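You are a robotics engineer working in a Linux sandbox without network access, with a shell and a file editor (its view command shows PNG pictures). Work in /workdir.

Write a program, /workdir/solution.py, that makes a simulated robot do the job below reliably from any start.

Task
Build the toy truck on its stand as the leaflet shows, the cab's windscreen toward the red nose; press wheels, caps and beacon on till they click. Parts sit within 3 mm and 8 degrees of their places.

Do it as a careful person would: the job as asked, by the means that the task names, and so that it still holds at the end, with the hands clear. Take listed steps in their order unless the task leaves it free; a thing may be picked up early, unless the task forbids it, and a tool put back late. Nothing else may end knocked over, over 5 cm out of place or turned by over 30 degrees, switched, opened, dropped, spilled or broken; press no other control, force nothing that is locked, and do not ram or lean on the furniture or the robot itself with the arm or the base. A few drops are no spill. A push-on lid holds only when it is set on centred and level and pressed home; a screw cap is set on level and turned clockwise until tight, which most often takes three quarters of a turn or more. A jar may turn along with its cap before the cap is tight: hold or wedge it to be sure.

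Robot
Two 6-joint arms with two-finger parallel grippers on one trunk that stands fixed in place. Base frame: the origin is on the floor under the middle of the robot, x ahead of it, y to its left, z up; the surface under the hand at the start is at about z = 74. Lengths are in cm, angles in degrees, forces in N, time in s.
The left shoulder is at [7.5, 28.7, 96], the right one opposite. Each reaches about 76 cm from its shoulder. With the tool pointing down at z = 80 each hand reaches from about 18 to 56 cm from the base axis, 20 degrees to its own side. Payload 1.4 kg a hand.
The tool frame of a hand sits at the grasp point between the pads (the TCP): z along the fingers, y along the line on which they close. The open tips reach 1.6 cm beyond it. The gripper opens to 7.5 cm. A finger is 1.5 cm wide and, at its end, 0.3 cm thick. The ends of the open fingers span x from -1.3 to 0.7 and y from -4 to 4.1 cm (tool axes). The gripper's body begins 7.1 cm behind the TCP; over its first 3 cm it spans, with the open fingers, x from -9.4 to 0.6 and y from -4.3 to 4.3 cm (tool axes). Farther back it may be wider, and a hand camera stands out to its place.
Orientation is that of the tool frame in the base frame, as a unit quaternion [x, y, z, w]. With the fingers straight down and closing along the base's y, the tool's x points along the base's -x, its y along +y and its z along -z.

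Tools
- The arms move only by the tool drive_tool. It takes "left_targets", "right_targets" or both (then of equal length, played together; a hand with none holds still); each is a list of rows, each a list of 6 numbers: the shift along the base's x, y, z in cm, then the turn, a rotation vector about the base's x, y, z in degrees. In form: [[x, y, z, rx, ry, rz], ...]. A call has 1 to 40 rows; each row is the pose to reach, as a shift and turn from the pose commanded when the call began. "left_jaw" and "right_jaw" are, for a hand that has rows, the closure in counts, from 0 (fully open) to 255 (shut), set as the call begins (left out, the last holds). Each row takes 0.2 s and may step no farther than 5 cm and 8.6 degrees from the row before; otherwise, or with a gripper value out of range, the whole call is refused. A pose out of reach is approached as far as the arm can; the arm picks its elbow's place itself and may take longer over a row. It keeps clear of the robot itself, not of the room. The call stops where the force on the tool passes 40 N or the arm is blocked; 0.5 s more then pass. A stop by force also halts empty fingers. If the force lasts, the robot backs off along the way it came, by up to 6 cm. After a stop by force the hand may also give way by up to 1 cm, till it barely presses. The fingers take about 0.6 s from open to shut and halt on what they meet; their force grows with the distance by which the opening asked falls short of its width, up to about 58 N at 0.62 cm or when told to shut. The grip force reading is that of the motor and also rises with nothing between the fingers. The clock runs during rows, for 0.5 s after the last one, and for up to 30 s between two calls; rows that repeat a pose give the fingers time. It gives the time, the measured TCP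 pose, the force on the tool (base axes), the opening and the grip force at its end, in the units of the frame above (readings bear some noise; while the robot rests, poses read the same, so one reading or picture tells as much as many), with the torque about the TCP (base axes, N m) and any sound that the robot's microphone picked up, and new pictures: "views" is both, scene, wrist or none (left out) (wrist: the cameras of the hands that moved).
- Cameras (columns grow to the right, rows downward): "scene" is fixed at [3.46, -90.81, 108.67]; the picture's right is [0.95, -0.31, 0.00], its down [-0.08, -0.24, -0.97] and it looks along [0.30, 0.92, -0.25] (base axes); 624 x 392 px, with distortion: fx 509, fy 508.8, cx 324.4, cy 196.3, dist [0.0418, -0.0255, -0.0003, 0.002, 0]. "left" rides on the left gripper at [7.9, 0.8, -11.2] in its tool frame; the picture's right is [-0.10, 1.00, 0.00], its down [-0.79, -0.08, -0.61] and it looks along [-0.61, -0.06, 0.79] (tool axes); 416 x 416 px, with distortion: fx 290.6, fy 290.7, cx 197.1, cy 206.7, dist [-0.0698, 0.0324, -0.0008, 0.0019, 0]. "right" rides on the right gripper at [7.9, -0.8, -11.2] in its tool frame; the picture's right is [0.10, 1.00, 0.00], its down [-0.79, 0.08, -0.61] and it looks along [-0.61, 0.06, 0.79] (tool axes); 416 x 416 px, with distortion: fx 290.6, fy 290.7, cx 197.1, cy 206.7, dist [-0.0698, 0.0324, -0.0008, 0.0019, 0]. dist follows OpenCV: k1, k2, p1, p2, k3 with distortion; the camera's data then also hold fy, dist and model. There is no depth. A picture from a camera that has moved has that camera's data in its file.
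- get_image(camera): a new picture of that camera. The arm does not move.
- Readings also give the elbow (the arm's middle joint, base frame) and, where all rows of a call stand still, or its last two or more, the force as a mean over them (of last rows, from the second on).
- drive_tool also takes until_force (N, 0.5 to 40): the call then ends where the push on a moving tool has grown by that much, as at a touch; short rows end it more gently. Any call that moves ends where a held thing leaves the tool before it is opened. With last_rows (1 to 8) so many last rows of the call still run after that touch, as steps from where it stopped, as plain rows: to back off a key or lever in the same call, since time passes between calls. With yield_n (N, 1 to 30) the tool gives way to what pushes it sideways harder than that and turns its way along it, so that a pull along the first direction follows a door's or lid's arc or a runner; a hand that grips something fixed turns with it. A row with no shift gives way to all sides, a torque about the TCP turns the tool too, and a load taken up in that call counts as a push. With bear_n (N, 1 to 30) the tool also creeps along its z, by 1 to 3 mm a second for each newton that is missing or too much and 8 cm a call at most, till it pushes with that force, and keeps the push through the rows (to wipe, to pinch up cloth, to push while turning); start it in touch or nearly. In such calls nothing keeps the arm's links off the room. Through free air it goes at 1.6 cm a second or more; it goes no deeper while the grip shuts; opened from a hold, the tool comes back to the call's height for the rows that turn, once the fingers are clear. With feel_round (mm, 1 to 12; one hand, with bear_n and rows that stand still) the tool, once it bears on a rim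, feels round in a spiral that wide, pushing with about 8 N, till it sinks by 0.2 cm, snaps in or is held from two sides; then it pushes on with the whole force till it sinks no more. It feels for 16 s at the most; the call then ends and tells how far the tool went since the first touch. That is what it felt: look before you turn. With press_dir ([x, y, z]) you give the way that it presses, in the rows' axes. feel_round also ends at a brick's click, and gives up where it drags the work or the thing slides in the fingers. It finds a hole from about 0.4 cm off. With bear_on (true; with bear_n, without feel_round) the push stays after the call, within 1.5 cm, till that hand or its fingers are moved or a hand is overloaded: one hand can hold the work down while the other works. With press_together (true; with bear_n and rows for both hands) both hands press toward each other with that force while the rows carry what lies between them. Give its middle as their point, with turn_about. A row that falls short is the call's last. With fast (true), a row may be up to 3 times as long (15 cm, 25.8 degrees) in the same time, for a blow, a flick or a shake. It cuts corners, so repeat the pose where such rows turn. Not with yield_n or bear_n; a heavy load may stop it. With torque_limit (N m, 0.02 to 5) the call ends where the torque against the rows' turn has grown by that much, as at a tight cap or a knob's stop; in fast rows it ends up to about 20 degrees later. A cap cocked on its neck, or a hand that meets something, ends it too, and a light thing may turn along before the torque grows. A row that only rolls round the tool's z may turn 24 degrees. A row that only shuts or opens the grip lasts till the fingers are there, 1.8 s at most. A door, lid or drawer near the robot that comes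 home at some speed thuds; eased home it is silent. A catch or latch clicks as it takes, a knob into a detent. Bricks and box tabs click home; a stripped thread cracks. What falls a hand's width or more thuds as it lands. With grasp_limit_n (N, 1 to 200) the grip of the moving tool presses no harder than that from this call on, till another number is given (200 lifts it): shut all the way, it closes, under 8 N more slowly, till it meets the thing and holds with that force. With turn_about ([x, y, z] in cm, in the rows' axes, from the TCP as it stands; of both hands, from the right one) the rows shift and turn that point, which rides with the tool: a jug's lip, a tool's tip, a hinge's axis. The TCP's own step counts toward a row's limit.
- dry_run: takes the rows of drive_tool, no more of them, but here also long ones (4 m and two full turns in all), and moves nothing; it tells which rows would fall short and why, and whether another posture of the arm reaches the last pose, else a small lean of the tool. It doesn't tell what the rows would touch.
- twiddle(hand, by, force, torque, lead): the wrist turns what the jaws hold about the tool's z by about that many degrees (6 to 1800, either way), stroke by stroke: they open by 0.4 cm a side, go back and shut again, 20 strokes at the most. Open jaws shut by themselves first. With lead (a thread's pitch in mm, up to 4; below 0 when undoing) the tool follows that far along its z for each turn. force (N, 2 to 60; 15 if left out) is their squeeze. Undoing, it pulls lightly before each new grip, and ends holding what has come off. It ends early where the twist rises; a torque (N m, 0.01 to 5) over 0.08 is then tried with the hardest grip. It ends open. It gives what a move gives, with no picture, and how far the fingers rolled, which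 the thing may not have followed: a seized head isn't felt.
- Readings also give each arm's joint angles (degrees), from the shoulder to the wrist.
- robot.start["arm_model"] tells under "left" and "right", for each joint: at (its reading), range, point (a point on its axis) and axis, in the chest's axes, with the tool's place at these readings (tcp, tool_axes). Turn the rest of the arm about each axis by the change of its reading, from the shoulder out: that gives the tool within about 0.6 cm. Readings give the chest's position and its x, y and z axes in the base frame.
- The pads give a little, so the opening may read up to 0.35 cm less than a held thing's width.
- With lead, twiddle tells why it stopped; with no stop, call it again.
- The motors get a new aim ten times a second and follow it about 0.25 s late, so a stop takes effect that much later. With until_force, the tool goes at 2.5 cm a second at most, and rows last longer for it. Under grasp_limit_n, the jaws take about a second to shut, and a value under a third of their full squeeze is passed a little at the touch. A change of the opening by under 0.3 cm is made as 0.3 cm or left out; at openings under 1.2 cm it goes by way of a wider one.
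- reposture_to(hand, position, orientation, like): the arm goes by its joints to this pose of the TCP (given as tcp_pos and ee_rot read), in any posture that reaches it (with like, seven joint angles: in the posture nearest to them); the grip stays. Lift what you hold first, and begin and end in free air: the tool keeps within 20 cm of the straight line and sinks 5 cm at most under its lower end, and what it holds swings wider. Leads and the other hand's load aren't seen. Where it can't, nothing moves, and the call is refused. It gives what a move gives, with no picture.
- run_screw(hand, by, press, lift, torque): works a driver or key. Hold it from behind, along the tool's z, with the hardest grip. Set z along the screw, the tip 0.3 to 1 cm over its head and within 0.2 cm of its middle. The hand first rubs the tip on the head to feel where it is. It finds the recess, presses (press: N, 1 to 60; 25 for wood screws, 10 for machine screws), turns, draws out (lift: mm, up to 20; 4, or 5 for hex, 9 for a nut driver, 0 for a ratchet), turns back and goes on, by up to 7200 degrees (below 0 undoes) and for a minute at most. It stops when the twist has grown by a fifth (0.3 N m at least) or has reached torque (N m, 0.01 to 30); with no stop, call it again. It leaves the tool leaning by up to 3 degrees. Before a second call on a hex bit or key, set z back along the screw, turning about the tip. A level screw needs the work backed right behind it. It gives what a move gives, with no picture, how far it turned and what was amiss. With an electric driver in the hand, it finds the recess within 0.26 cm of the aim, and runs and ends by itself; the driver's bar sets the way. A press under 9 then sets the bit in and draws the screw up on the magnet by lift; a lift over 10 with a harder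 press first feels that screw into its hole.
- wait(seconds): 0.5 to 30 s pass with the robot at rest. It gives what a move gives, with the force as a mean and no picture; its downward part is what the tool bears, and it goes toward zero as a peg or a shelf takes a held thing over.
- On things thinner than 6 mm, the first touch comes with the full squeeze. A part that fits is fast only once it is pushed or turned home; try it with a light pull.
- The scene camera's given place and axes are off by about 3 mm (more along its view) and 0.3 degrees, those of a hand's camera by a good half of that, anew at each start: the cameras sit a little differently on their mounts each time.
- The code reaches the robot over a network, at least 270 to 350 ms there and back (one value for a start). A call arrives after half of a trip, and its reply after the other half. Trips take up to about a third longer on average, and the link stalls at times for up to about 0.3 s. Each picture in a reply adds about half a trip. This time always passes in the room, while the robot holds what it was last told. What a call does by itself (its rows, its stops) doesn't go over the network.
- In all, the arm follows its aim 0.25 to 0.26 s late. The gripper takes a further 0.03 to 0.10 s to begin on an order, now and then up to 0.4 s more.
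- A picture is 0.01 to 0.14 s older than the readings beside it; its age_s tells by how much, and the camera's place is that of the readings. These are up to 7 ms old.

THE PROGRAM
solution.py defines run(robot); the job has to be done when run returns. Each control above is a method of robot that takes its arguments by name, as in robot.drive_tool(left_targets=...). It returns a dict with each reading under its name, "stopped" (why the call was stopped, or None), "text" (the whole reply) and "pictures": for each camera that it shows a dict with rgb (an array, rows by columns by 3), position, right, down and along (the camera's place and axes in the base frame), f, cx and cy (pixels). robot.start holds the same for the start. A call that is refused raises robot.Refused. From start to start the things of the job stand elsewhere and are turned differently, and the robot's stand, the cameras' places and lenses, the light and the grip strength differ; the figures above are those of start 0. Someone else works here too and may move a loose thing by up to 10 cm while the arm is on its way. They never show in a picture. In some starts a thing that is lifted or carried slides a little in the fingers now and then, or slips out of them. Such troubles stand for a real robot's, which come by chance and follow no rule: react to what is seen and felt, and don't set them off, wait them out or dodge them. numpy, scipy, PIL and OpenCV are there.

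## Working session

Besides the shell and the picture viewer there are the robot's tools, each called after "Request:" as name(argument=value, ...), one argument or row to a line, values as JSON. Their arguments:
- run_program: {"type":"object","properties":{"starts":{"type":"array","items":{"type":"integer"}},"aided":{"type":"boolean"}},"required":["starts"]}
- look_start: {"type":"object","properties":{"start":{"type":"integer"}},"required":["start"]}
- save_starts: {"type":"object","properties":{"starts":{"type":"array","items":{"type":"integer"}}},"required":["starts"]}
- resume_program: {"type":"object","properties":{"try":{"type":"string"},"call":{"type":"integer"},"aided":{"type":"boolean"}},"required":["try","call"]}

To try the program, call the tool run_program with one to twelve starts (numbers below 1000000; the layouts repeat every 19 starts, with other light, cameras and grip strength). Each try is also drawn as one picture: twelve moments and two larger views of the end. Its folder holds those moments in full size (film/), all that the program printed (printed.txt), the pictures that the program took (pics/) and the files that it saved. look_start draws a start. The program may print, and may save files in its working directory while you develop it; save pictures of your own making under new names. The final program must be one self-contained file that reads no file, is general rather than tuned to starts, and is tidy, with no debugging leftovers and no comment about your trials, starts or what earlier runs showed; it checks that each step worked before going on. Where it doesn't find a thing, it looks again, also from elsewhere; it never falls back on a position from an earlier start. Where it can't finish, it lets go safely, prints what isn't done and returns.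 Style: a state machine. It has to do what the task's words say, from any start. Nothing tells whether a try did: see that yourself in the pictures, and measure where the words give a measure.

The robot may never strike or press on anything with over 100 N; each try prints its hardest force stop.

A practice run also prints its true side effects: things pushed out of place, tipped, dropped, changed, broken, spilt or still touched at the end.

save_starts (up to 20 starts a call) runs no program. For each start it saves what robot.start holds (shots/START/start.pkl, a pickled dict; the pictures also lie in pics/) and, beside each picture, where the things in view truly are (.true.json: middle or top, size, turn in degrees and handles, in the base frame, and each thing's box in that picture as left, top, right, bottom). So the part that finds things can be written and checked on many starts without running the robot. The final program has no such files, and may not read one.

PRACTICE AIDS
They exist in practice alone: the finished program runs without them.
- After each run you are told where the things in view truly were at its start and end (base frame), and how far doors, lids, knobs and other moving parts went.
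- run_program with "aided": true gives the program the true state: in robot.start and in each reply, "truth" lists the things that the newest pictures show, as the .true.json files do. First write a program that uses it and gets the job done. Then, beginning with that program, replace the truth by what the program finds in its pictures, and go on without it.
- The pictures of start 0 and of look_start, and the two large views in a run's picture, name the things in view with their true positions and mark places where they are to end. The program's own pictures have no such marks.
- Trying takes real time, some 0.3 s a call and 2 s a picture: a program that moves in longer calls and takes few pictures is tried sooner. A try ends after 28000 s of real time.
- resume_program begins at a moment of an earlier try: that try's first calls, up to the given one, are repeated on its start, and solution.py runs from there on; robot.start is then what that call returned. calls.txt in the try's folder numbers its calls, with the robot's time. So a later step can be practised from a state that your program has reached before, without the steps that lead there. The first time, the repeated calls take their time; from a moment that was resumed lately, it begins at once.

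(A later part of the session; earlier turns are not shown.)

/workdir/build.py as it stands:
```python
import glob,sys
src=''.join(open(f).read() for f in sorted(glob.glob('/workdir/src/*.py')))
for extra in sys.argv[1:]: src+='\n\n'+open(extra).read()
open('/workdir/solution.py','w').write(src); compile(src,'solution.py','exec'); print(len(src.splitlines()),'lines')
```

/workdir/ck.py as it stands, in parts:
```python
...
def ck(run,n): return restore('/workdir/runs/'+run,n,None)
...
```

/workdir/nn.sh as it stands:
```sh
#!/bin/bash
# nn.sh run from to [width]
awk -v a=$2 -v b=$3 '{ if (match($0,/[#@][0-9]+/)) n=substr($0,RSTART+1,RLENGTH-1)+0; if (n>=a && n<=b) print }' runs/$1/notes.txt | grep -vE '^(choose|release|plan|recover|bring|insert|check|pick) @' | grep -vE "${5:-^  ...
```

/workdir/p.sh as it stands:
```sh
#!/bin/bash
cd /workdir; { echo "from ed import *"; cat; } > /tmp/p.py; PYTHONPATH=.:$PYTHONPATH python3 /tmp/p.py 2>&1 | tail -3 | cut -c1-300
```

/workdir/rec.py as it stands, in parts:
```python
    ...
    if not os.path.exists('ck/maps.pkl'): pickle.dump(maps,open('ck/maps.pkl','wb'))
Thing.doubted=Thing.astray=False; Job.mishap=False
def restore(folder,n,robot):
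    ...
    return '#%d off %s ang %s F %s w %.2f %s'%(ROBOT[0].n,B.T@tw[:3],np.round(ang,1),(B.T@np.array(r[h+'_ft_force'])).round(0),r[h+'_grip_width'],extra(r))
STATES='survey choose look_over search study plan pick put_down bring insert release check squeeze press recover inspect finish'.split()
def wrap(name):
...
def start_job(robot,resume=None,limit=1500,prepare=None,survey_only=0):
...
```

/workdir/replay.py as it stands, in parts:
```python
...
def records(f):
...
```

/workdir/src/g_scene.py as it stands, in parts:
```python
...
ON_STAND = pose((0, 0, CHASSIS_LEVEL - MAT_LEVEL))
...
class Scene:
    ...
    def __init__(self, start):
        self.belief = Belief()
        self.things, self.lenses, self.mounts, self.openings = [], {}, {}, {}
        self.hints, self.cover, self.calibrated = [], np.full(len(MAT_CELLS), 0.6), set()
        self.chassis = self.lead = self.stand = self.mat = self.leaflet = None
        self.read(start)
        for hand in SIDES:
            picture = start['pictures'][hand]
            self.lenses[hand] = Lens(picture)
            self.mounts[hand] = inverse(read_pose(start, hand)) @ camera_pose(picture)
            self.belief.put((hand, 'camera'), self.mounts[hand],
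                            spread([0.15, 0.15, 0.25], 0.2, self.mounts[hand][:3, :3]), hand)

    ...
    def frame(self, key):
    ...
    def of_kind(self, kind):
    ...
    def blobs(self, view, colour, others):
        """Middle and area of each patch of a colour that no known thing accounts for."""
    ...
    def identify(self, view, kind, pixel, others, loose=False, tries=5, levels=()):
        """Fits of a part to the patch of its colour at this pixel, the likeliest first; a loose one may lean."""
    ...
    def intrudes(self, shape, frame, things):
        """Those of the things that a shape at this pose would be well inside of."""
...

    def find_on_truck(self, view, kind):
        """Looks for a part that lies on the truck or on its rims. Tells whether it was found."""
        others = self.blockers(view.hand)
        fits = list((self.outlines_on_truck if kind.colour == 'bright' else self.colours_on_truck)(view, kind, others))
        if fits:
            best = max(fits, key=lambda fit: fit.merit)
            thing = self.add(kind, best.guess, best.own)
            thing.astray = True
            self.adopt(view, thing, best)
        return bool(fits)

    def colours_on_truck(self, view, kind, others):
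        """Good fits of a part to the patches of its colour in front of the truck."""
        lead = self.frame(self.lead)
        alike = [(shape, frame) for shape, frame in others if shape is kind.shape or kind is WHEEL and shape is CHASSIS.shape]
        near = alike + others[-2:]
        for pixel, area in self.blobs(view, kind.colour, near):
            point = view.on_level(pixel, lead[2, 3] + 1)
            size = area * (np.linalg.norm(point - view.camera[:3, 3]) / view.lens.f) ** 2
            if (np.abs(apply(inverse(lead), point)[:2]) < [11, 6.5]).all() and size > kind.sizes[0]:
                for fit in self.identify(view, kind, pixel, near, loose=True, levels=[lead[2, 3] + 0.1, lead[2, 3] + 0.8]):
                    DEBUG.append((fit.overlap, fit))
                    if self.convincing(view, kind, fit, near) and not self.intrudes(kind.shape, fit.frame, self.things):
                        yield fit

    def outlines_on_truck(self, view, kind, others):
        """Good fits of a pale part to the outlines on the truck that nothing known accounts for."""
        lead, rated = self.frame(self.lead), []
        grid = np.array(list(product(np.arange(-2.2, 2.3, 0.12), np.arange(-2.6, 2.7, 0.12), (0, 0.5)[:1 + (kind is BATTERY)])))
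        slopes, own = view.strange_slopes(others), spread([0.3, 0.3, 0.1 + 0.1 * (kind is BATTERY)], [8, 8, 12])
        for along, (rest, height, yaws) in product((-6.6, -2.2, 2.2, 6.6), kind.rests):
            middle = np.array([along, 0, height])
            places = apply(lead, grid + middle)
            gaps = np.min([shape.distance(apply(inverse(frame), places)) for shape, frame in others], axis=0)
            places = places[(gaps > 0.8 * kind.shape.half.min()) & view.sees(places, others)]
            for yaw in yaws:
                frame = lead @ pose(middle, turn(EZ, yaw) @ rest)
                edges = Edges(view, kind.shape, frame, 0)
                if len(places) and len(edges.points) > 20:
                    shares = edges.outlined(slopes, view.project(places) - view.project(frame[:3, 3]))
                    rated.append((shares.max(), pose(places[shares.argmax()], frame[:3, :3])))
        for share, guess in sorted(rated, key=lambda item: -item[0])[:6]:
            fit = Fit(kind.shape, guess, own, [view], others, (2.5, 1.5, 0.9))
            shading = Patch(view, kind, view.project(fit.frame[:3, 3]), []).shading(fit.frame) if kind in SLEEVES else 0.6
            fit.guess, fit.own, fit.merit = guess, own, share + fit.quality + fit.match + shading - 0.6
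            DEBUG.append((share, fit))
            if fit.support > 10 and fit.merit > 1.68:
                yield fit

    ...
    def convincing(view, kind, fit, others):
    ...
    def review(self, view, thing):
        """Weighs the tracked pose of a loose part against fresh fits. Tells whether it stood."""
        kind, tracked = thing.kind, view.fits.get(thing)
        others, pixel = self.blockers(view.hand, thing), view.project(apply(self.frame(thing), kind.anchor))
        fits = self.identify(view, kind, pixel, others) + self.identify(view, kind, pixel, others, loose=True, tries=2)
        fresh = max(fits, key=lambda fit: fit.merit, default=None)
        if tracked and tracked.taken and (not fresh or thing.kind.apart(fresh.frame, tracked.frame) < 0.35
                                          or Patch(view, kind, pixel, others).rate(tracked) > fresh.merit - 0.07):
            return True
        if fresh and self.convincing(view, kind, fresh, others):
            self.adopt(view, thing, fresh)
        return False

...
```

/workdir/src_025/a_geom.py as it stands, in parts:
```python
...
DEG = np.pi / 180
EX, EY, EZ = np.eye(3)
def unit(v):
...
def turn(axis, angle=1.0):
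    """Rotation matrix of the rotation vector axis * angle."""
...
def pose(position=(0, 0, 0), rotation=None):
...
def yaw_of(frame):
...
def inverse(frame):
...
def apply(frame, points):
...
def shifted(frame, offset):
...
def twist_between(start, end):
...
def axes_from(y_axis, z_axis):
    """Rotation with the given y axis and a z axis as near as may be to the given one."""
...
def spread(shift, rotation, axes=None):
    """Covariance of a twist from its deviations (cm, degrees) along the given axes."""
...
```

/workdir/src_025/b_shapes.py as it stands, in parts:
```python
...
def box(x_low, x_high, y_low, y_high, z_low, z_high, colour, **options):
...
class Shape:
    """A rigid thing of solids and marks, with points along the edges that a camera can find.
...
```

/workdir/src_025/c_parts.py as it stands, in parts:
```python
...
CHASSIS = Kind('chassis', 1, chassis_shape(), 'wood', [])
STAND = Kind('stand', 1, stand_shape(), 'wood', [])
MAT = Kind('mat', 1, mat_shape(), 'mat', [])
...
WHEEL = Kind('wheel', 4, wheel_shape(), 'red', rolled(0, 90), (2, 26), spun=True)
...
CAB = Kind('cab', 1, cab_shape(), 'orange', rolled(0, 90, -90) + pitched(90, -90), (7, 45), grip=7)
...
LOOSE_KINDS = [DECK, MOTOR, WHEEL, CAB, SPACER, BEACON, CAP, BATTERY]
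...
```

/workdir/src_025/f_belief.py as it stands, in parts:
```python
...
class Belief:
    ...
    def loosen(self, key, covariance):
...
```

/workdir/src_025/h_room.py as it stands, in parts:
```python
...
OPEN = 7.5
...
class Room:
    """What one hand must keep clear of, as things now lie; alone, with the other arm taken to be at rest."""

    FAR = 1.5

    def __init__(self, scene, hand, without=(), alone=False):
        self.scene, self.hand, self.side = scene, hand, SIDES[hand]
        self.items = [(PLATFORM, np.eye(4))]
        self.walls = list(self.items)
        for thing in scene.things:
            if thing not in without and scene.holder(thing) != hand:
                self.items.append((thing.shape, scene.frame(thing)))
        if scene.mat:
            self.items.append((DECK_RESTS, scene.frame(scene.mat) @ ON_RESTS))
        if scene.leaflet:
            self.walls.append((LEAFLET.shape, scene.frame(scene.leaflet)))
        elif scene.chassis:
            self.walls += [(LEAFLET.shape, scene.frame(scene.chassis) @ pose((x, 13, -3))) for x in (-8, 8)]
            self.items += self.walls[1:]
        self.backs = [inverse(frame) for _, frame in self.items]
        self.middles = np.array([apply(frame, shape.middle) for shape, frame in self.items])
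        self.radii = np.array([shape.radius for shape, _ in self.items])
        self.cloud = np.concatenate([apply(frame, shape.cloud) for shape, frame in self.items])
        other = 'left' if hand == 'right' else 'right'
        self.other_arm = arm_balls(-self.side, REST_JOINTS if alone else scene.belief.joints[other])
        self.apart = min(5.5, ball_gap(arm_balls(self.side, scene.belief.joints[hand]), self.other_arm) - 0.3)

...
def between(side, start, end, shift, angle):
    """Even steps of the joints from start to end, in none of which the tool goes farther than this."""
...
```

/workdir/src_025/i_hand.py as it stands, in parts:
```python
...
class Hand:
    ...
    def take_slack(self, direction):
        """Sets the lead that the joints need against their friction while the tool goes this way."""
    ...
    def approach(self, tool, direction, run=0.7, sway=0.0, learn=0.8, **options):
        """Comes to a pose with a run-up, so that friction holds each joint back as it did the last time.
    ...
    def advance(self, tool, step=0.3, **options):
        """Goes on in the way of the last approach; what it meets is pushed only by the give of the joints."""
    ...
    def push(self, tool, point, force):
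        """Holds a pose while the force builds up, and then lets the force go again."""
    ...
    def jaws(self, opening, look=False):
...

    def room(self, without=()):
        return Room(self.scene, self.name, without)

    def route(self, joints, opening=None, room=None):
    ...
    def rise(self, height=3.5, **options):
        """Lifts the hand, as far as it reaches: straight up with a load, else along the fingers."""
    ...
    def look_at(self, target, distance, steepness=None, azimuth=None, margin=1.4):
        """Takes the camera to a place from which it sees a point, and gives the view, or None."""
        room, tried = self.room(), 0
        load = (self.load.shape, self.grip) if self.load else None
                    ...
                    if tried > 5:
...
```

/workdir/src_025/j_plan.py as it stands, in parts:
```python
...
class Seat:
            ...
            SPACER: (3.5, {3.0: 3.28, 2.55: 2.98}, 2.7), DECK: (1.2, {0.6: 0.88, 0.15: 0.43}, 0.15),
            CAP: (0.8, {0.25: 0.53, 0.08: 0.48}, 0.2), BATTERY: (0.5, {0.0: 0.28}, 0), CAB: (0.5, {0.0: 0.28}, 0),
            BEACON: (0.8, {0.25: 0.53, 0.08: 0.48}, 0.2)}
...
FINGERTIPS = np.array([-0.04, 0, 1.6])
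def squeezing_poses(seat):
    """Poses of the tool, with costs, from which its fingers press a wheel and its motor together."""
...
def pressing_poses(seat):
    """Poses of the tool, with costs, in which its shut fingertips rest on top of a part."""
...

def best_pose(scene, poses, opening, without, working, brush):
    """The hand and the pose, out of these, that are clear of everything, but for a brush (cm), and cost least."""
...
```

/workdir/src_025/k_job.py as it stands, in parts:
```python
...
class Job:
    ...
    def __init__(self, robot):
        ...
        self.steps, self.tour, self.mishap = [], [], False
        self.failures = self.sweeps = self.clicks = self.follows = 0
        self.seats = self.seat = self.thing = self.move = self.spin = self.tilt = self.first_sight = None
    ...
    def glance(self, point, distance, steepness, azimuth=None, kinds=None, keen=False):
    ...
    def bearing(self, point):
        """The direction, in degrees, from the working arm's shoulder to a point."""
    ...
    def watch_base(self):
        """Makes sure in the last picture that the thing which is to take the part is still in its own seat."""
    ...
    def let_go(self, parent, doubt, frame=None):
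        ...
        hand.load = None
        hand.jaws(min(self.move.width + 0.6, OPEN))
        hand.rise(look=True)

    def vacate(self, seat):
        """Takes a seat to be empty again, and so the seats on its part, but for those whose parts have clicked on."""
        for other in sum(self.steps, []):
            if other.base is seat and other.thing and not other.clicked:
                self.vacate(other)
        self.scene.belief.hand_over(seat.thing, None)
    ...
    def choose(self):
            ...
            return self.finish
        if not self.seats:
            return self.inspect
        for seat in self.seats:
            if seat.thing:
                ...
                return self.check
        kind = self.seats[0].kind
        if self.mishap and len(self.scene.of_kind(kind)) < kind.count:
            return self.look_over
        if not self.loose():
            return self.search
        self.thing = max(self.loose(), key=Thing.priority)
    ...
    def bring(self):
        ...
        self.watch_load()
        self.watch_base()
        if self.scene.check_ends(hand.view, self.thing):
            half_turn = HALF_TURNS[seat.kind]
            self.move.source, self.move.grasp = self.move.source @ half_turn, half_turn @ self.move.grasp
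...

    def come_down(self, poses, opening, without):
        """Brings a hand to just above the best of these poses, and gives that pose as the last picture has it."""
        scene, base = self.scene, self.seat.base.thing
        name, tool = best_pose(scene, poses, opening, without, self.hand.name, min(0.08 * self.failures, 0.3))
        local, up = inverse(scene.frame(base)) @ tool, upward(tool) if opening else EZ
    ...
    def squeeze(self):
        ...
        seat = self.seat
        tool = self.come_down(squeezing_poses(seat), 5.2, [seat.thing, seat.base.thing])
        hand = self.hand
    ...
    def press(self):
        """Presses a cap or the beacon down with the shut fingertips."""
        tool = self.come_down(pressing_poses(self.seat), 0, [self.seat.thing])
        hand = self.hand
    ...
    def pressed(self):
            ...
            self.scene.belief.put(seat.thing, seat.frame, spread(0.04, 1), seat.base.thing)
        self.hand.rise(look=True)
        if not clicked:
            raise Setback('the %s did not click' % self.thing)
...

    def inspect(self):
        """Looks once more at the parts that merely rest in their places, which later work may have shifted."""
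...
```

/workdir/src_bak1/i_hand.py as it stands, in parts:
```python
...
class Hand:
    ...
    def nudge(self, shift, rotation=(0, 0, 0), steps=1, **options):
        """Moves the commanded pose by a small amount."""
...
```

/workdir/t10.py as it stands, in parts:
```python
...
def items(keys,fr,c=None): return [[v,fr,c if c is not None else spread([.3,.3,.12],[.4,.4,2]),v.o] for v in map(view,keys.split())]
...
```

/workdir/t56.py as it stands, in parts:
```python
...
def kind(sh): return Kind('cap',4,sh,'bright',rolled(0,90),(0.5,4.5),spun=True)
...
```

```bash
cd /workdir && ./p.sh <<'E'
sub('g_scene','''        lead = self.frame(self.lead)
        alike = [(shape, frame) for shape, frame in others if shape is kind.shape or kind is WHEEL and shape is CHASSIS.shape]
        near = alike + others[-2:]
        for pixel, area in self.blobs(view, kind.colour, near):
''','''        lead, unlike = self.frame(self.lead), [other.shape for other in (MAT, STAND, CHASSIS, *LOOSE_KINDS) if other is not kind]
        masks = [item for item in others if item[0] not in unlike]
        for pixel, area in self.blobs(view, kind.colour, masks):
''')
sub('g_scene','''            if (np.abs(apply(inverse(lead), point)[:2]) < [11, 6.5]).all() and size > kind.sizes[0]:
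                for fit in self.identify(view, kind, pixel, near, loose=True, levels=[lead[2, 3] + 0.1, lead[2, 3] + 0.8]):
                    DEBUG.append((fit.overlap, fit))
                    if self.convincing(view, kind, fit, near) and not self.intrudes(kind.shape, fit.frame, self.things):
                        yield fit
''','''            if self.over_truck(point) and size > kind.sizes[0]:
                for fit in self.identify(view, kind, pixel, masks, loose=True, levels=[lead[2, 3] + 0.1, lead[2, 3] + 0.8]):
                    fitted = [thing for thing in self.things if thing.fitted]
                    if self.convincing(view, kind, fit, masks) and not self.intrudes(kind.shape, fit.frame, fitted):
                        yield fit
''')
sub('g_scene','''            DEBUG.append((share, fit))
''','')
sub('g_scene','''    def find_on_truck(self, view, kind):''','''    def over_truck(self, point):
        return (np.abs(apply(inverse(self.frame(self.chassis)), point) - 5 * EZ) < [11, 6.5, 5]).all()

    def ridden_up(self):
        """The side of the stand, as a direction in its frame, on whose block the chassis has ridden up; else None."""
        change = twist_between(ON_STAND, self.belief.values[self.chassis])
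        axis = np.abs(change[:2]).argmax()
        if abs(change[axis]) > 0.2 and np.linalg.norm(change[3:5]) > DEG:
            return np.sign(change[axis]) * np.eye(3)[axis]
        return None

    def find_on_truck(self, view, kind):''')
sub('g_scene','''        fresh = max(fits, key=lambda fit: fit.merit, default=None)
        if tracked and tracked.taken and (not fresh''','''        if thing.astray and kind.colour != 'bright' and self.over_truck(self.frame(thing)[:3, 3]) and not (tracked and tracked.taken):
            fits += self.colours_on_truck(view, kind, others)
        fresh = max(fits, key=lambda fit: fit.merit, default=None)
        if tracked and tracked.taken and (not fresh''')
sub('g_scene','''self.chassis = self.lead = self.stand = self.mat = self.leaflet = None''','''self.chassis = self.lead = self.stand = self.mat = self.leaflet = self.missing = None''')
sub('h_room','''    """What one hand must keep clear of, as things now lie; alone, with the other arm taken to be at rest."""

    FAR = 1.5

    def __init__(self, scene, hand, without=(), alone=False):''','''    """What one hand must keep clear of, as things now lie.

    If alone, the other arm is taken to be at rest; if wary, a missing part is taken to lie anywhere on the truck.
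    """

    FAR = 1.5

    def __init__(self, scene, hand, without=(), alone=False, wary=False):''')
sub('h_room','''        if scene.leaflet:
            self.walls.append''','''        if wary and scene.missing:
            top = 0.7 + 2 * scene.missing.shape.half.max()
            self.items.append((Shape([box(-10, 10, -4.5, 4.5, 0, top, 'any')], step=1.0), scene.frame(scene.lead)))
        if scene.leaflet:
            self.walls.append''')
sub('i_hand','''    def room(self, without=()):
        return Room(self.scene, self.name, without)
''','''    def room(self, wary=False):
        return Room(self.scene, self.name, wary=wary)
''')
sub('i_hand','room, tried = self.room(), 0','room, tried = self.room(wary=True), 0')
sub('k_job','''        kind = self.seats[0].kind
        if self.mishap and len(self.scene.of_kind(kind)) < kind.count:
            return self.look_over
''','''        kind = self.seats[0].kind
        self.scene.missing = kind if len(self.scene.of_kind(kind)) < kind.count else None
        if self.mishap and self.scene.missing:
            return self.look_over
''')
sub('k_job','''        if not self.seats:
            return self.inspect
''','''        if self.nudges < 5 and self.scene.ridden_up() is not None:
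            return self.nudge
        if not self.seats:
            return self.inspect
''')
sub('k_job','self.failures = self.sweeps = self.clicks = self.follows = 0','self.failures = self.sweeps = self.clicks = self.follows = self.nudges = 0')
sub('k_job','''        hand.jaws(min(self.move.width + 0.6, OPEN))
        hand.rise(look=True)
''','''        hand.jaws(min(self.move.width + 0.6, OPEN))
        self.lift_off(self.thing)

    def lift_off(self, thing):
        """Lifts the empty hand till it is well above a part, and looks."""
        top = apply(self.scene.frame(thing), thing.shape.corners)[:, 2].max()
        self.hand.rise(max(3.5, top + 2.2 - apply(self.hand.tool, FINGERTIPS)[2]), look=True)
''')
sub('k_job','''        self.hand.rise(look=True)
        if not clicked:''','''        self.lift_off(seat.thing)
        if not clicked:''')
sub('k_job','''    def come_down(self, poses, opening, without):
        """Brings a hand to just above the best of these poses, and gives that pose as the last picture has it."""
        scene, base = self.scene, self.seat.base.thing
''','''    def come_down(self, poses, opening, base, without=()):
        """Brings a hand to just above the best of these poses on a base, and gives that pose as the last picture has it."""
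        scene = self.scene
''')
sub('k_job','''        self.watch_base()
        hand.take_slack(-up)
        hand.approach(shifted(scene.frame(base) @ local''','''        if base is not scene.stand:
            self.watch_base()
        hand.take_slack(-up)
        hand.approach(shifted(scene.frame(base) @ local''')
sub('k_job','''self.come_down(squeezing_poses(seat), 5.2, [seat.thing, seat.base.thing])''','''self.come_down(squeezing_poses(seat), 5.2, seat.base.thing, [seat.thing, seat.base.thing])''')
sub('k_job','''self.come_down(pressing_poses(self.seat), 0, [self.seat.thing])''','''self.come_down(pressing_poses(self.seat), 0, self.seat.base.thing, [self.seat.thing])''')
sub('k_job','''    def inspect(self):''','''    def nudge(self):
        """Pushes the truck, where it has ridden up on a block of its stand, back till it drops between the blocks."""
        scene, side, self.nudges = self.scene, self.scene.ridden_up(), self.nudges + 1
        tool = self.come_down(nudging_poses(scene, side), 0, scene.stand)
        hand, inward = self.hand, -scene.frame(scene.stand)[:3, :3] @ side
        hand.approach(tool, -EZ, 1.2)
        hand.take_slack(inward)
        hand.advance(shifted(tool, (1.3 + 0.15 * self.nudges + scene.belief.values[scene.chassis][:3, 3] @ side) * inward), 0.2)
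        hand.advance(tool, 0.5)
        scene.belief.loosen(scene.chassis, spread([0.25, 0.25, 0.15], [2, 1, 2]))
        hand.rise(look=True)
        middle = scene.frame(scene.stand)[:3, 3]
        for azimuth in (-40, 40):
            self.glance(middle, 22, 55, self.bearing(middle) + azimuth, [])
        return self.choose

    def inspect(self):''')
sub('j_plan','''def best_pose(''','''def nudging_poses(scene, side):
    """Poses of the tool, with costs, in which its shut fingertips are beside the chassis, over this side's block."""
    stand = scene.frame(scene.stand)
    tips = apply(stand, (np.abs(side) @ [9.3, 3.9, 0] + scene.belief.values[scene.chassis][:3, 3] @ side + 1.1) * side + 0.35 * EZ)
    for sense, lean, roll in product((1, -1), np.arange(-30, 31, 5) * DEG, np.arange(-30, 31, 5) * DEG):
        rotation = axes_from(sense * stand[:3, :3] @ side, -EZ) @ turn(EX, roll) @ turn(EY, lean)
        yield pose(tips - rotation @ FINGERTIPS + 0.6 * abs(lean) * EZ, rotation), np.hypot(lean, roll)


def best_pose(''')
sub('j_plan','''BATTERY: (0.5, {0.0: 0.28}, 0), CAB: (0.5, {0.0: 0.28}, 0),''','''BATTERY: (0.5, {-0.1: 0.26}, 0), CAB: (0.5, {-0.1: 0.22}, 0),''')
E
sed -i "s/STATES='survey choose/STATES='nudge survey choose/; s/Job.mishap=False/Job.mishap=False; Job.nudges=0; Scene.missing=None/" rec.py
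grep -n "def axes_from" -A6 src/a_geom.py; grep -n "room(" src/*.py | grep -v joint_room; cat dry.py | head -80
```

```text
90:def axes_from(y_axis, z_axis):
91-    """Rotation with the given y axis and a z axis as near as may be to the given one."""
92-    y_axis = unit(y_axis)
93-    x_axis = unit(np.cross(y_axis, z_axis))
94-    return np.column_stack([x_axis, y_axis, np.cross(x_axis, y_axis)])
95-
96-
src/i_hand.py:153:        height = Relief(self.room()).above(apply(self.scene.frame(self.load), self.load.shape.cloud)).min()
src/i_hand.py:160:    def room(self, wary=False):
src/i_hand.py:165:        return (room or self.room()).route(self.joints, joints, max(self.opening, opening or 0), load)
src/i_hand.py:231:        room, tried = self.room(wary=True), 0
# kinematic dry run of the whole job: no vision, no physics
from t16 import *
import types, traceback
class Refused(Exception): pass
class Bot:
    Refused=Refused
    def __init__(s,start):
        s.start=start; s.cmd={h:read_pose(start,h) for h in SIDES}; s.w={h:7.5 for h in SIDES}; s.n=0; s.job=None; s.rows=0
    def reading(s,heard=None):
        r=dict(stopped=None,text='',pictures={},heard=heard)
        for h in SIDES: r[h+'_tcp_pos']=s.cmd[h][:3,3]; r[h+'_ee_rot']=Rotation.from_matrix(s.cmd[h][:3,:3]).as_quat(); r[h+'_grip_width']=s.w[h]
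        return r
    def drive_tool(s,**k):
        s.n+=1; heard=None
        for h in SIDES:
            if h+'_targets' in k:
                rows=np.array(k[h+'_targets']); s.rows+=len(rows); assert len(rows)<=40 and np.isfinite(rows).all()
                fr=[s.cmd[h]]+[twisted(s.cmd[h],r*[1,1,1,DEG,DEG,DEG]) for r in rows]
                for a,b in zip(fr,fr[1:]):
                    t=twist_between(a,b); assert np.linalg.norm(t[:3])<=5 and np.linalg.norm(t[3:])<=8.6*DEG,('row',t)
                s.cmd[h]=fr[-1]
                if h+'_jaw' in k:
                    s.w[h]=min(7.5,7.6*(1-k[h+'_jaw']/255))
                    if k[h+'_jaw']==255 and s.state=='pick': s.w[h]=s.job.move.width-.1
                    if k[h+'_jaw']==255 and s.state=='squeeze': s.w[h]=3.8; heard='snap'
        if s.state in ('press','insert') and len(rows)==18: heard='snap'
        return s.reading(heard)
V=types.SimpleNamespace(fits={},anchored=True)
Hand.look=lambda s:V
Scene.check_ends=lambda s,v,t:setattr(t,'ends_known',True)
Scene.observe=lambda *a:V
Scene.find_on_truck=Scene.check_fingers=Scene.find_leaflet=Scene.discover=lambda *a:None
Scene.review=Hand.sees=lambda *a:True
Scene.shows_post=lambda *a:False
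Job.verdict=lambda *a:True
_route=Room.route
def route(self,start,end,opening,load=None,margin=1.0):
    r=_route(self,start,end,opening,load,margin)
    if r is None and os.environ.get('WHY'):
        b=self.scene.belief
        for nm,q in (('start',start),('end',end)):
            T=b.tool_at(self.hand,q); print('  ',nm,(q/DEG).round(),T[:3,3].round(1),'z',T[:3,2].round(2),'fits',self.arm_fits(q,.5),'gap %.2f %.2f'%(self.hand_gap(T,opening),self.hand_gap(T,opening,load)),'low %.1f'%self.lowest(T,opening,load))
            for up in (1,2,4,7):
                q2=b.joints_near(self.hand,shifted(T,up*EZ)); T2=b.tool_at(self.hand,q2); print('      up',up,'room %.0f'%(joint_room(q2)/DEG),self.arm_fits(q2,.5),'gap %.2f'%self.hand_gap(T2,opening,load),end='')
            print()
        qa,qb=[b.joints_near(self.hand,shifted(b.tool_at(self.hand,q),5*EZ)) for q in (start,end)]
        for a,c in ((start,qa),(qa,qb),(qb,end)):
            print('   leg',' '.join('%s%.1f/%.0f'%('' if self.arm_fits(q,.5) else 'X',self.hand_gap(b.tool_at(self.hand,q),opening,load),self.lowest(b.tool_at(self.hand,q),opening,load)) for q in between(self.side,a,c,1.5,5*DEG)))
        if os.environ['WHY']=='1': sys.exit()
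    return r
Room.route=route
def dry(s,seed=0,show=False,move=None):
    sc=mkscene(s); bot=Bot(pickle.load(open(f'shots/{s}/start.pkl','rb'))); job=Job(bot); bot.job=job
    for h in job.hands.values(): h.scene=sc; h.view=V
    sc.cover[:]=0; job.scene=sc; sc.read(bot.start); rng=np.random.default_rng(seed*100+s)
    for h in SIDES: sc.belief.values[h]=np.r_[Belief.ARM_SPREAD*rng.normal(size=18)*np.r_[[.4]*3,[.7]*15],np.zeros(6)]*(seed>0)
    for t in sc.things: t.sure=True; t.fitted=t.kind not in LOOSE_KINDS
    job.steps=leaflet_steps(sc); out=[]; state=job.choose; t0=time.time(); moves=0; bad=0
    while state and bot.n<1200:
        bot.state=name=state.__name__; t1=time.time()
        try:
            state=state()
            if name=='plan':
                m=job.move; moves+=1; job.thing.rests=getattr(job.thing,'rests',0)+(not m.seat)
                if job.thing.rests>3: job.failures+=3; raise Setback('LOOP')
                out.append('%s[%s w%.1f %s>%s c%.1f %s]'%(job.thing,m.hand[0],m.width,desc(m,m.source)[5:],desc(m,m.target)[5:],m.cost,m.target[:2,3].round() if m.seat else 'rest'))
            if name=='put_down':
                t=job.thing; kind=t.kind; F=sc.frame(t); r=min((turn(EZ,y)@r[0] for r in kind.rests for y in np.arange(0,360,2)*DEG),key=lambda R:np.linalg.norm(R-F[:3,:3])) if kind is MOTOR else F[:3,:3]
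                F[:3,:3]=r; F[2,3]+=(76.1 if kind is DECK else MAT_LEVEL if sc.off_mat(F[:3,3])<0 else TABLE_LEVEL)-apply(F,kind.shape.corners)[:,2].min(); sc.belief.put(t,F,spread(.01,.01))
            if time.time()-t1>12: out.append('!slow %s %.0f'%(name,time.time()-t1))
        except Setback as e:
            out.append('!%s %s %s: %s'%(name,job.thing,sc.frame(job.thing)[:3,3].round(),e)); bad+=1; job.failures+=1; state=job.recover
            if job.failures>=3:
                seat=job.seat if job.seat and not job.seat.done and job.seat.kind is job.thing.kind else job.seats[0]; t=seat.thing or job.thing
                out.append('!!GIVE UP'); seat.thing=t; seat.done=t.fitted=True; sc.belief.put(t,seat.frame,spread(.01,.01),seat.base.thing); job.failures=0
                for h in job.hands.values(): h.load=None
                state=job.choose
        except Exception: out.append('!'+traceback.format_exc()[-500:]); break
    print('== start',s,'seed',seed,sc.frame(sc.chassis)[:2,3],'cpu %.0f'%(time.time()-t0),'moves',moves,'calls',bot.n,'rows',bot.rows,'bad',bad)
    txt=' '.join(o for o in out if show or o[0]=='!')
```

```bash
cd /workdir && export OMP_NUM_THREADS=1 OPENBLAS_NUM_THREADS=1 && python3 build.py && cat dev.py | head -12; ls runs/025_start43/ck | sort -n | tail -12 | tr '\n' ' '; grep -E "^(inspect|finish|check)" runs/025_start43/notes.txt | tail -4
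cat > t103.py <<'E'
from ck import *
import glob
for r in sorted(glob.glob('runs/025_start*')+glob.glob('runs/023_start*')):
    ns=sorted(int(f[:-4]) for f in os.listdir(r+'/ck') if f[0].isdigit()); hits=[]; mx=np.zeros(2)
    for n in ns[::3]:
        job,_=ck(r[5:],n); sc=job.scene
        if not sc.chassis: continue
        c=twist_between(ON_STAND,sc.belief.values[sc.chassis]); mx=np.maximum(mx,[np.abs(c[:2]).max(),np.linalg.norm(c[3:5])/DEG])
        if sc.ridden_up() is not None: hits.append(n)
    print(r[5:],mx,hits[:3],hits[-1:])
E
python3 t103.py
```

```text
3174 lines
import json,pickle,glob,os,sys
SRC=sorted(glob.glob('/workdir/src/*.py'))
for _f in SRC: exec(compile(open(_f).read(),_f,'exec'))
np.set_printoptions(precision=3,suppress=True,linewidth=200)
def loadpic(png):
    p=json.load(open(png[:-4]+'.json')); p['rgb']=cv2.imread(png)[:,:,::-1].copy(); return p
def campose(p):
    R=np.array([p['right'],p['down'],p['along']],float).T; u,_,v=np.linalg.svd(R); return pose(p['position'],u@v)
_L={}
def loadview(png):
    p=loadpic(png); key=(os.path.dirname(png),png.split('_')[-1])
    if key not in _L: _L[key]=Lens(p)
617.pkl 618.pkl 622.pkl 623.pkl 629.pkl 630.pkl 652.pkl 653.pkl 659.pkl 661.pkl 673.pkl 675.pkl check @652 cab right
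check @673 beacon right
inspect @673 beacon right
finish @675 None right
023_start22 [0.06 0.48] [] []
023_start24 [0.09 0.83] [] []
023_start30 [0.08 0.68] [] []
023_start31 [0.05 0.34] [] []
023_start32 [0.14 0.32] [] []
023_start33 [0.09 0.68] [] []
023_start37 [0.03 0.25] [] []
023_start44 [0.11 0.46] [] []
023_start47 [0.04 0.31] [] []
023_start54 [0.08 1.39] [] []
023_start55 [0.09 0.29] [] []
023_start66 [0.1  0.45] [] []
025_start38 [0.07 0.76] [] []
025_start39 [0.06 0.47] [] []
025_start40 [0.07 0.73] [] []
025_start41 [0.07 0.53] [] []
025_start42 [0.07 0.37] [] []
025_start43 [0.32 3.2 ] [612, 622, 630] [675]
025_start45 [0.06 0.44] [] []
025_start46 [0.05 0.53] [] []
025_start49 [0.1  0.46] [] []
025_start52 [0.07 0.46] [] []
025_start56 [0.06 0.52] [] []
025_start85 [0.07 0.67] [] []
```

```bash
cd /workdir && export OMP_NUM_THREADS=1 OPENBLAS_NUM_THREADS=1 && timeout 560 python3 dry.py bad 1 5 9 2 2>&1 | tail -12 | cut -c1-400
```

```text
== start 5 seed 1 [53.   1.5] cpu 64 moves 33 calls 434 rows 4183 bad 0
!slow plan 17
== start 9 seed 1 [58.   6.5] cpu 71 moves 35 calls 456 rows 4443 bad 0
!slow plan 16
== start 2 seed 1 [38.  -8.5] cpu 31 moves 27 calls 373 rows 3286 bad 0
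```

```bash
cd /workdir && cp -r src src_026 && cat > e2.py <<'E'
def run(robot):
    if robot.start['clock']>5: start_job(robot,resume=('025_start43',673,'choose'),limit=730)
    else: start_job(robot,limit=950)
E
python3 build.py rec.py e2.py; rm -f STOP; sed -n '672,676p' runs/025_start43/calls.txt | cut -c1-150
```

```text
3295 lines
672 2071.8 s drive_tool
673 2074.1 s drive_tool
674 2077.2 s drive_tool
675 2080.6 s drive_tool
676 2087.2 s drive_tool
```

Request:
resume_program(
  try="025_start43",
  call=673,
  aided=true,
)

```text
start 43: the program ran to its end; ended at 2124 s after 13 calls; force stops 0; side effects: none; picture: runs/026_start43/film.png
truly, at the start (base frame, cm): drive motor middle [49.8, 39.8, 75.6], turned -157.0 degrees; drive motor middle [46.6, 16.1, 76.7], turned -176.0 degrees; drive motor middle [40.2, 32.9, 76.7], turned -107.0 degrees; drive motor middle [60.3, 19.3, 76.7], turned 64.0 degrees; spacer middle [38.0, 13.9, 76.2], turned -69.0 degrees; spacer middle [35.6, -11.5, 76.2], turned 48.0 degrees; spacer middle [34.2, -29.1, 76.2], turned -142.0 degrees; spacer middle [38.8, -32.3, 76.2], turned 31.0 degrees; truck deck middle [39.0, 1.5, 76.6], turned -91.0 degrees; truck cab middle [51.7, -18.6, 77.3], turned -174.0 degrees; battery pack middle [44.9, -19.2, 75.9], turned 36.0 degrees; bottle cap wheel middle [33.0, 32.8, 75.7], turned 123.0 degrees; bottle cap wheel middle [35.1, 23.4, 75.9], turned -72.0 degrees; bottle cap wheel middle [49.6, 30.2, 75.9], turned -7.0 degrees; bottle cap wheel middle [45.8, 21.0, 75.9], turned -90.0 degrees; post cap middle [35.4, -19.6, 75.8], turned -67.0 degrees
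truly, at the end (base frame, cm): drive motor middle [56.0, 5.8, 78.5], turned -88.0 degrees; drive motor middle [56.4, -2.5, 78.6], turned 92.0 degrees; drive motor middle [49.8, -2.8, 78.2], turned 92.0 degrees; drive motor middle [49.5, 5.5, 78.2], turned -88.0 degrees; truck deck middle [52.8, 1.5, 80.1], turned -87.0 degrees; truck cab middle [53.0, -3.1, 82.2], turned -87.0 degrees; battery pack middle [52.7, 5.2, 80.8], turned 93.0 degrees; bottle cap wheel middle [58.0, -4.5, 78.7], turned 92.0 degrees; bottle cap wheel middle [48.4, -4.9, 78.2], turned 95.0 degrees; post cap middle [51.3, -7.0, 80.7], turned -74.0 degrees; post cap middle [55.1, -6.8, 80.8], turned 166.0 degrees; beacon middle [52.9, -3.1, 84.4], turned -39.0 degrees
calls 686 real 62 cpu 8
```

```bash
cd /workdir && export OMP_NUM_THREADS=1 OPENBLAS_NUM_THREADS=1 && ./nn.sh 026_start43 0 999 150 XXXX; python3 - <<'E'
from ck import *
for n in sorted(int(f[:-4]) for f in os.listdir('runs/026_start43/ck') if f[0].isdigit()):
    job,st=ck('026_start43',n); sc=job.scene; c=twist_between(ON_STAND,sc.belief.values[sc.chassis]); print(n,st,c[:3],c[3:]/DEG, sc.frame(sc.stand)[:3,3])
L=records('runs/026_start43/log.pkl')
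for i,(n,kw,r) in enumerate(L):
    tr=r.get('truth') or []; tr=tr.get('things',[]) if isinstance(tr,dict) else tr
    print(673+i,[ (np.array(r[h+'_tcp_pos']),np.array(r[h+'_ft_force'])) for h in ('right',)],r.get('heard'),[x['centre'] for x in tr if x['name']=='truck deck'])
E
```

```text
nudge @673 beacon right
 #676 l dec:40,81/35/2 sta:79,99/12/1 cha:37,53/14/2! cab:57,89/13/2 mot:46,80/7/0 mot:44,71/11/2 bat:25,42/6/4! whe:67,96/14/1 whe:44,71/15/3 whe:38,
 #677 l dec:44,87/29/0 sta:71,100/7/1 cha:39,59/10/2! mot:31,74/3/0! mot:30,83/6/0 bat:25,39/6/2! whe:60,98/8/0 whe:37,47/17/2! spa:23,95/4/1! cap:15,
 #681 l dec:44,81/45/2 sta:74,100/11/2 cha:40,88/12/2 cab:59,88/16/1 mot:40,62/15/2 mot:6,33/2/1! bat:27,40/10/11! whe:69,97/16/3 whe:51,70/16/11 whe:
 #682 l dec:58,90/83/12 sta:56,89/25/1 cha:30,64/26/2 cab:48,86/24/0 mot:53,68/19/3 mot:73,93/31/3 mot:32,78/15/0 mot:74,89/31/1 bat:36,74/15/5 whe:62
 #683 l dec:59,86/88/7 sta:61,99/28/3 cha:61,94/17/2 cab:57,79/74/4 mot:35,80/10/1 mot:48,85/5/0! mot:83,88/15/0 bat:38,46/11/1! whe:57,95/7/0 whe:82,
inspect @683 beacon left
 #684 l dec:49,67/60/3 sta:51,90/20/2 cha:62,89/17/0 cab:55,74/10/0 mot:36,70/11/3 mot:29,76/6/2 mot:78,90/21/0 bat:46,82/12/6 whe:46,66/16/1 whe:65,9
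 relocate #684 battery dec:49,67/60/3 sta:51,90/20/2 cha:62,89/17/0 cab:55,74/10/0 mot:36,70/11/3 mot:29,76/6/2 mot:78,90/21/0 bat:61,97/17/2 whe:46,6
 I verdict #684 battery True 0.9482568
 #685 l dec:47,77/47/0 sta:46,78/29/1 cha:58,85/22/0 cab:56,74/59/1 mot:62,97/7/0 mot:35,99/3/1! mot:36,55/14/1! bat:53,59/4/0! whe:46,68/24/3 whe:40,
 I verdict #685 cab True 0.79553473
finish @685 None left
673 nudge [-0.05  0.31  0.15] [ 2.9  -0.07  2.5 ] [53.16  1.18 77.09]
683 inspect [0.01 0.03 0.15] [ 2.93 -0.39  2.18] [53.16  1.18 77.09]
685 finish [-0.    0.03  0.15] [ 2.95 -0.39  2.26] [53.16  1.18 77.09]
673 [(array([53.06, -3.85, 88.34]), array([ 1.3,  1.4, -2. ]))] None [[53.2, 1.5, 80.1]]
674 [(array([ 30.69, -43.96, 101.69]), array([ 2.2, -1.5,  1.2]))] None [[53.2, 1.5, 80.1]]
675 [(array([ 25.91, -44.22, 102.53]), array([1.7, 0.8, 0.9]))] None [[53.2, 1.5, 80.1]]
676 [(array([ 25.9 , -44.22, 102.53]), array([ 1.2, -1.5,  1.4]))] None [[53.2, 1.5, 80.1]]
677 [(array([ 25.9 , -44.21, 102.53]), array([ 0.8, -0.5,  0.6]))] None [[53.2, 1.5, 80.1]]
678 [(array([ 25.9 , -44.21, 102.53]), array([ 1.2, -0.7,  0.5]))] None [[53.2, 1.5, 80.1]]
679 [(array([ 25.9 , -44.21, 102.53]), array([ 1.8, -0.7,  0.7]))] None [[52.9, 1.5, 80.1]]
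680 [(array([ 25.9 , -44.21, 102.53]), array([ 1.2,  0.3, -0.8]))] None [[52.8, 1.5, 80.1]]
681 [(array([ 25.9 , -44.21, 102.53]), array([0.2, 0.6, 0.1]))] None [[52.8, 1.5, 80.1]]
682 [(array([ 25.89, -44.2 , 102.53]), array([ 0.2, -1.3,  0.3]))] None [[52.8, 1.5, 80.1]]
683 [(array([ 25.89, -44.2 , 102.53]), array([ 0.5, -0.7,  0.4]))] None [[52.8, 1.5, 80.1]]
684 [(array([ 25.89, -44.2 , 102.53]), array([-0.3, -0.3, -0.6]))] None [[52.8, 1.5, 80.1]]
685 [(array([ 25.89, -44.2 , 102.54]), array([-0.1, -0.4, -0.6]))] None [[52.8, 1.5, 80.1]]
686 [(array([ 25.89, -44.19, 102.54]), array([0.2, 0.5, 0.1]))] None [[52.8, 1.5, 80.1]]
```

```bash
cd /workdir && export OMP_NUM_THREADS=1 OPENBLAS_NUM_THREADS=1 && ./p.sh <<'E'
between('g_scene','    def ridden_up(self):','    def find_on_truck','''    def ridden_up(self):
        """The middle, in its own frame, of the edge of the chassis that has ridden up on a block of the stand; else None."""
        edges = np.array([(0, 3.9, 0), (0, -3.9, 0), (9.3, 0, 0), (-9.3, 0, 0)])
        rises = apply(inverse(ON_STAND) @ self.belief.values[self.chassis], edges)[:, 2]
        return edges[rises.argmax()] if rises.max() > 0.27 else None

''')
between('j_plan','def nudging_poses(','def best_pose(','''def nudging_poses(scene, edge):
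    """Poses of the tool, with costs, in which its shut fingertips are beside this edge of the chassis, where it sticks out."""
    stand, chassis, side = scene.frame(scene.stand), scene.belief.values[scene.chassis], unit(edge)
    spot = edge + np.sign(yaw_of(chassis)) * np.cross(side, EZ) * (2.5 if side[1] else 0.5)
    tips = apply(stand, apply(chassis, spot) * [1, 1, 0] + 1.1 * side + 0.45 * EZ)
    for sense, lean, roll in product((1, -1), np.arange(-30, 31, 5) * DEG, np.arange(-30, 31, 5) * DEG):
        rotation = axes_from(sense * stand[:3, :3] @ side, -EZ) @ turn(EX, roll) @ turn(EY, lean)
        yield pose(tips - rotation @ FINGERTIPS + 0.6 * abs(lean) * EZ, rotation), np.hypot(lean, roll)


''')
between('k_job','        scene, side, self.nudges =','        scene.belief.loosen(scene.chassis, spread([0.25','''        scene, edge, self.nudges = self.scene, self.scene.ridden_up(), self.nudges + 1
        tool = self.come_down(nudging_poses(scene, edge), 0, scene.stand)
        hand, inward = self.hand, -scene.frame(scene.stand)[:3, :3] @ unit(edge)
        hand.approach(tool, -EZ, 1.2)
        hand.take_slack(inward)
        hand.advance(shifted(tool, 1.2 * inward), 0.2)
        hand.push(shifted(tool, 1.2 * inward), FINGERTIPS, (1.5 + 0.5 * self.nudges) * inward)
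        hand.advance(tool, 0.5)
''')
E
python3 build.py rec.py e2.py; sed -i 's/mx=np.maximum(mx,.*/mx=np.maximum(mx,[np.abs(c[:2]).max(),apply(inverse(ON_STAND)@sc.belief.values[sc.chassis],np.array([(0, 3.9, 0), (0, -3.9, 0), (9.3, 0, 0), (-9.3, 0, 0)]))[:,2].max()])/' t103.py; python3 t103.py | tr '\n' ';'
```

```text
3295 lines
023_start22 [0.06 0.05] [] [];023_start24 [0.09 0.07] [] [];023_start30 [0.08 0.05] [] [];023_start31 [0.05 0.04] [] [];023_start32 [0.14 0.05] [] [];023_start33 [0.09 0.11] [] [];023_start37 [0.03 0.04] [] [];023_start44 [0.11 0.04] [] [];023_start47 [0.04 0.06] [] [];023_start54 [0.08 0.1 ] [] [];023_start55 [0.09 0.05] [] [];023_start66 [0.1  0.05] [] [];025_start38 [0.07 0.05] [] [];025_start39 [0.06 0.08] [] [];025_start40 [0.07 0.05] [] [];025_start41 [0.07 0.04] [] [];025_start42 [0.07 0.06] [] [];025_start43 [0.32 0.37] [622, 630, 659] [675];025_start45 [0.06 0.06] [] [];025_start46 [0.05 0.06] [] [];025_start49 [0.1  0.06] [] [];025_start52 [0.07 0.08] [] [];025_start56 [0.06 0.04] [] [];025_start85 [0.07 0.08] [] [];
```

Request:
resume_program(
  try="025_start43",
  call=673,
  aided=true,
)

```text
start 43: the program ran to its end; ended at 2133 s after 15 calls; force stops 0; side effects: none; picture: runs/027_start43/film.png
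truly, at the start (base frame, cm): drive motor middle [49.8, 39.8, 75.6], turned -157.0 degrees; drive motor middle [46.6, 16.1, 76.7], turned -176.0 degrees; drive motor middle [40.2, 32.9, 76.7], turned -107.0 degrees; drive motor middle [60.3, 19.3, 76.7], turned 64.0 degrees; spacer middle [38.0, 13.9, 76.2], turned -69.0 degrees; spacer middle [35.6, -11.5, 76.2], turned 48.0 degrees; spacer middle [34.2, -29.1, 76.2], turned -142.0 degrees; spacer middle [38.8, -32.3, 76.2], turned 31.0 degrees; truck deck middle [39.0, 1.5, 76.6], turned -91.0 degrees; truck cab middle [51.7, -18.6, 77.3], turned -174.0 degrees; battery pack middle [44.9, -19.2, 75.9], turned 36.0 degrees; bottle cap wheel middle [33.0, 32.8, 75.7], turned 123.0 degrees; bottle cap wheel middle [35.1, 23.4, 75.9], turned -72.0 degrees; bottle cap wheel middle [49.6, 30.2, 75.9], turned -7.0 degrees; bottle cap wheel middle [45.8, 21.0, 75.9], turned -90.0 degrees; post cap middle [35.4, -19.6, 75.8], turned -67.0 degrees
truly, at the end (base frame, cm): drive motor middle [56.2, 5.8, 78.2], turned -89.0 degrees; drive motor middle [56.3, -2.6, 78.2], turned 92.0 degrees; drive motor middle [49.8, -2.7, 78.2], turned 91.0 degrees; drive motor middle [49.6, 5.6, 78.2], turned -89.0 degrees; truck deck middle [52.9, 1.6, 79.9], turned -89.0 degrees; truck cab middle [53.0, -3.0, 82.0], turned -89.0 degrees; battery pack middle [52.8, 5.2, 80.6], turned 91.0 degrees; bottle cap wheel middle [48.1, 7.6, 78.2], turned 91.0 degrees; bottle cap wheel middle [57.9, -4.6, 78.2], turned 92.0 degrees; bottle cap wheel middle [48.3, -4.8, 78.2], turned 91.0 degrees; post cap middle [51.2, -6.9, 80.5], turned -75.0 degrees; post cap middle [55.0, -6.8, 80.5], turned 164.0 degrees; beacon middle [53.0, -3.0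, 84.2], turned -40.0 degrees
calls 688 real 79 cpu 7
```

```bash
cd /workdir && sed -i 's/rises.max() > 0.27/rises.max() > 0.22/' src/g_scene.py; grep SETBACK runs/025_start*/notes.txt | sed 's/runs.025_start//; s/.notes.txt:  SETBACK//' | cut -c1-110; for r in runs/025_start*; do echo -n "$(basename $r | cut -c10-):$(tail -1 $r/calls.txt | cut -d' ' -f1,2) "; done
```

```text
38 @447 study: the cap is not to be seen clearly
40 @320 pick: the left hand was held up
42 @425 bring: the cap is the wrong way round
43 @497 study: the cap is not to be seen clearly
43 @549 study: the battery is not to be seen clearly
43 @602 check: the cab does not sit in its place
43 @617 study: the cab is not to be seen clearly
45 @420 insert: the cap did not click
52 @56 plan: no way to take the motor
52 @268 study: the wheel is not to be seen clearly
52 @315 study: the wheel is not to be seen clearly
85 @185 check: the motor does not sit in its place
85 @265 squeeze: no room to press the part home
85 @274 check: the motor may have left its place
38:559 1853.7 39:493 1533.4 40:465 1428.2 41:459 1398.0 42:509 1627.1 43:676 2087.2 45:522 1633.9 46:499 1571.5 49:546 1753.0 52:566 1697.4 56:468 1453.0 85:653 2084.1 
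```

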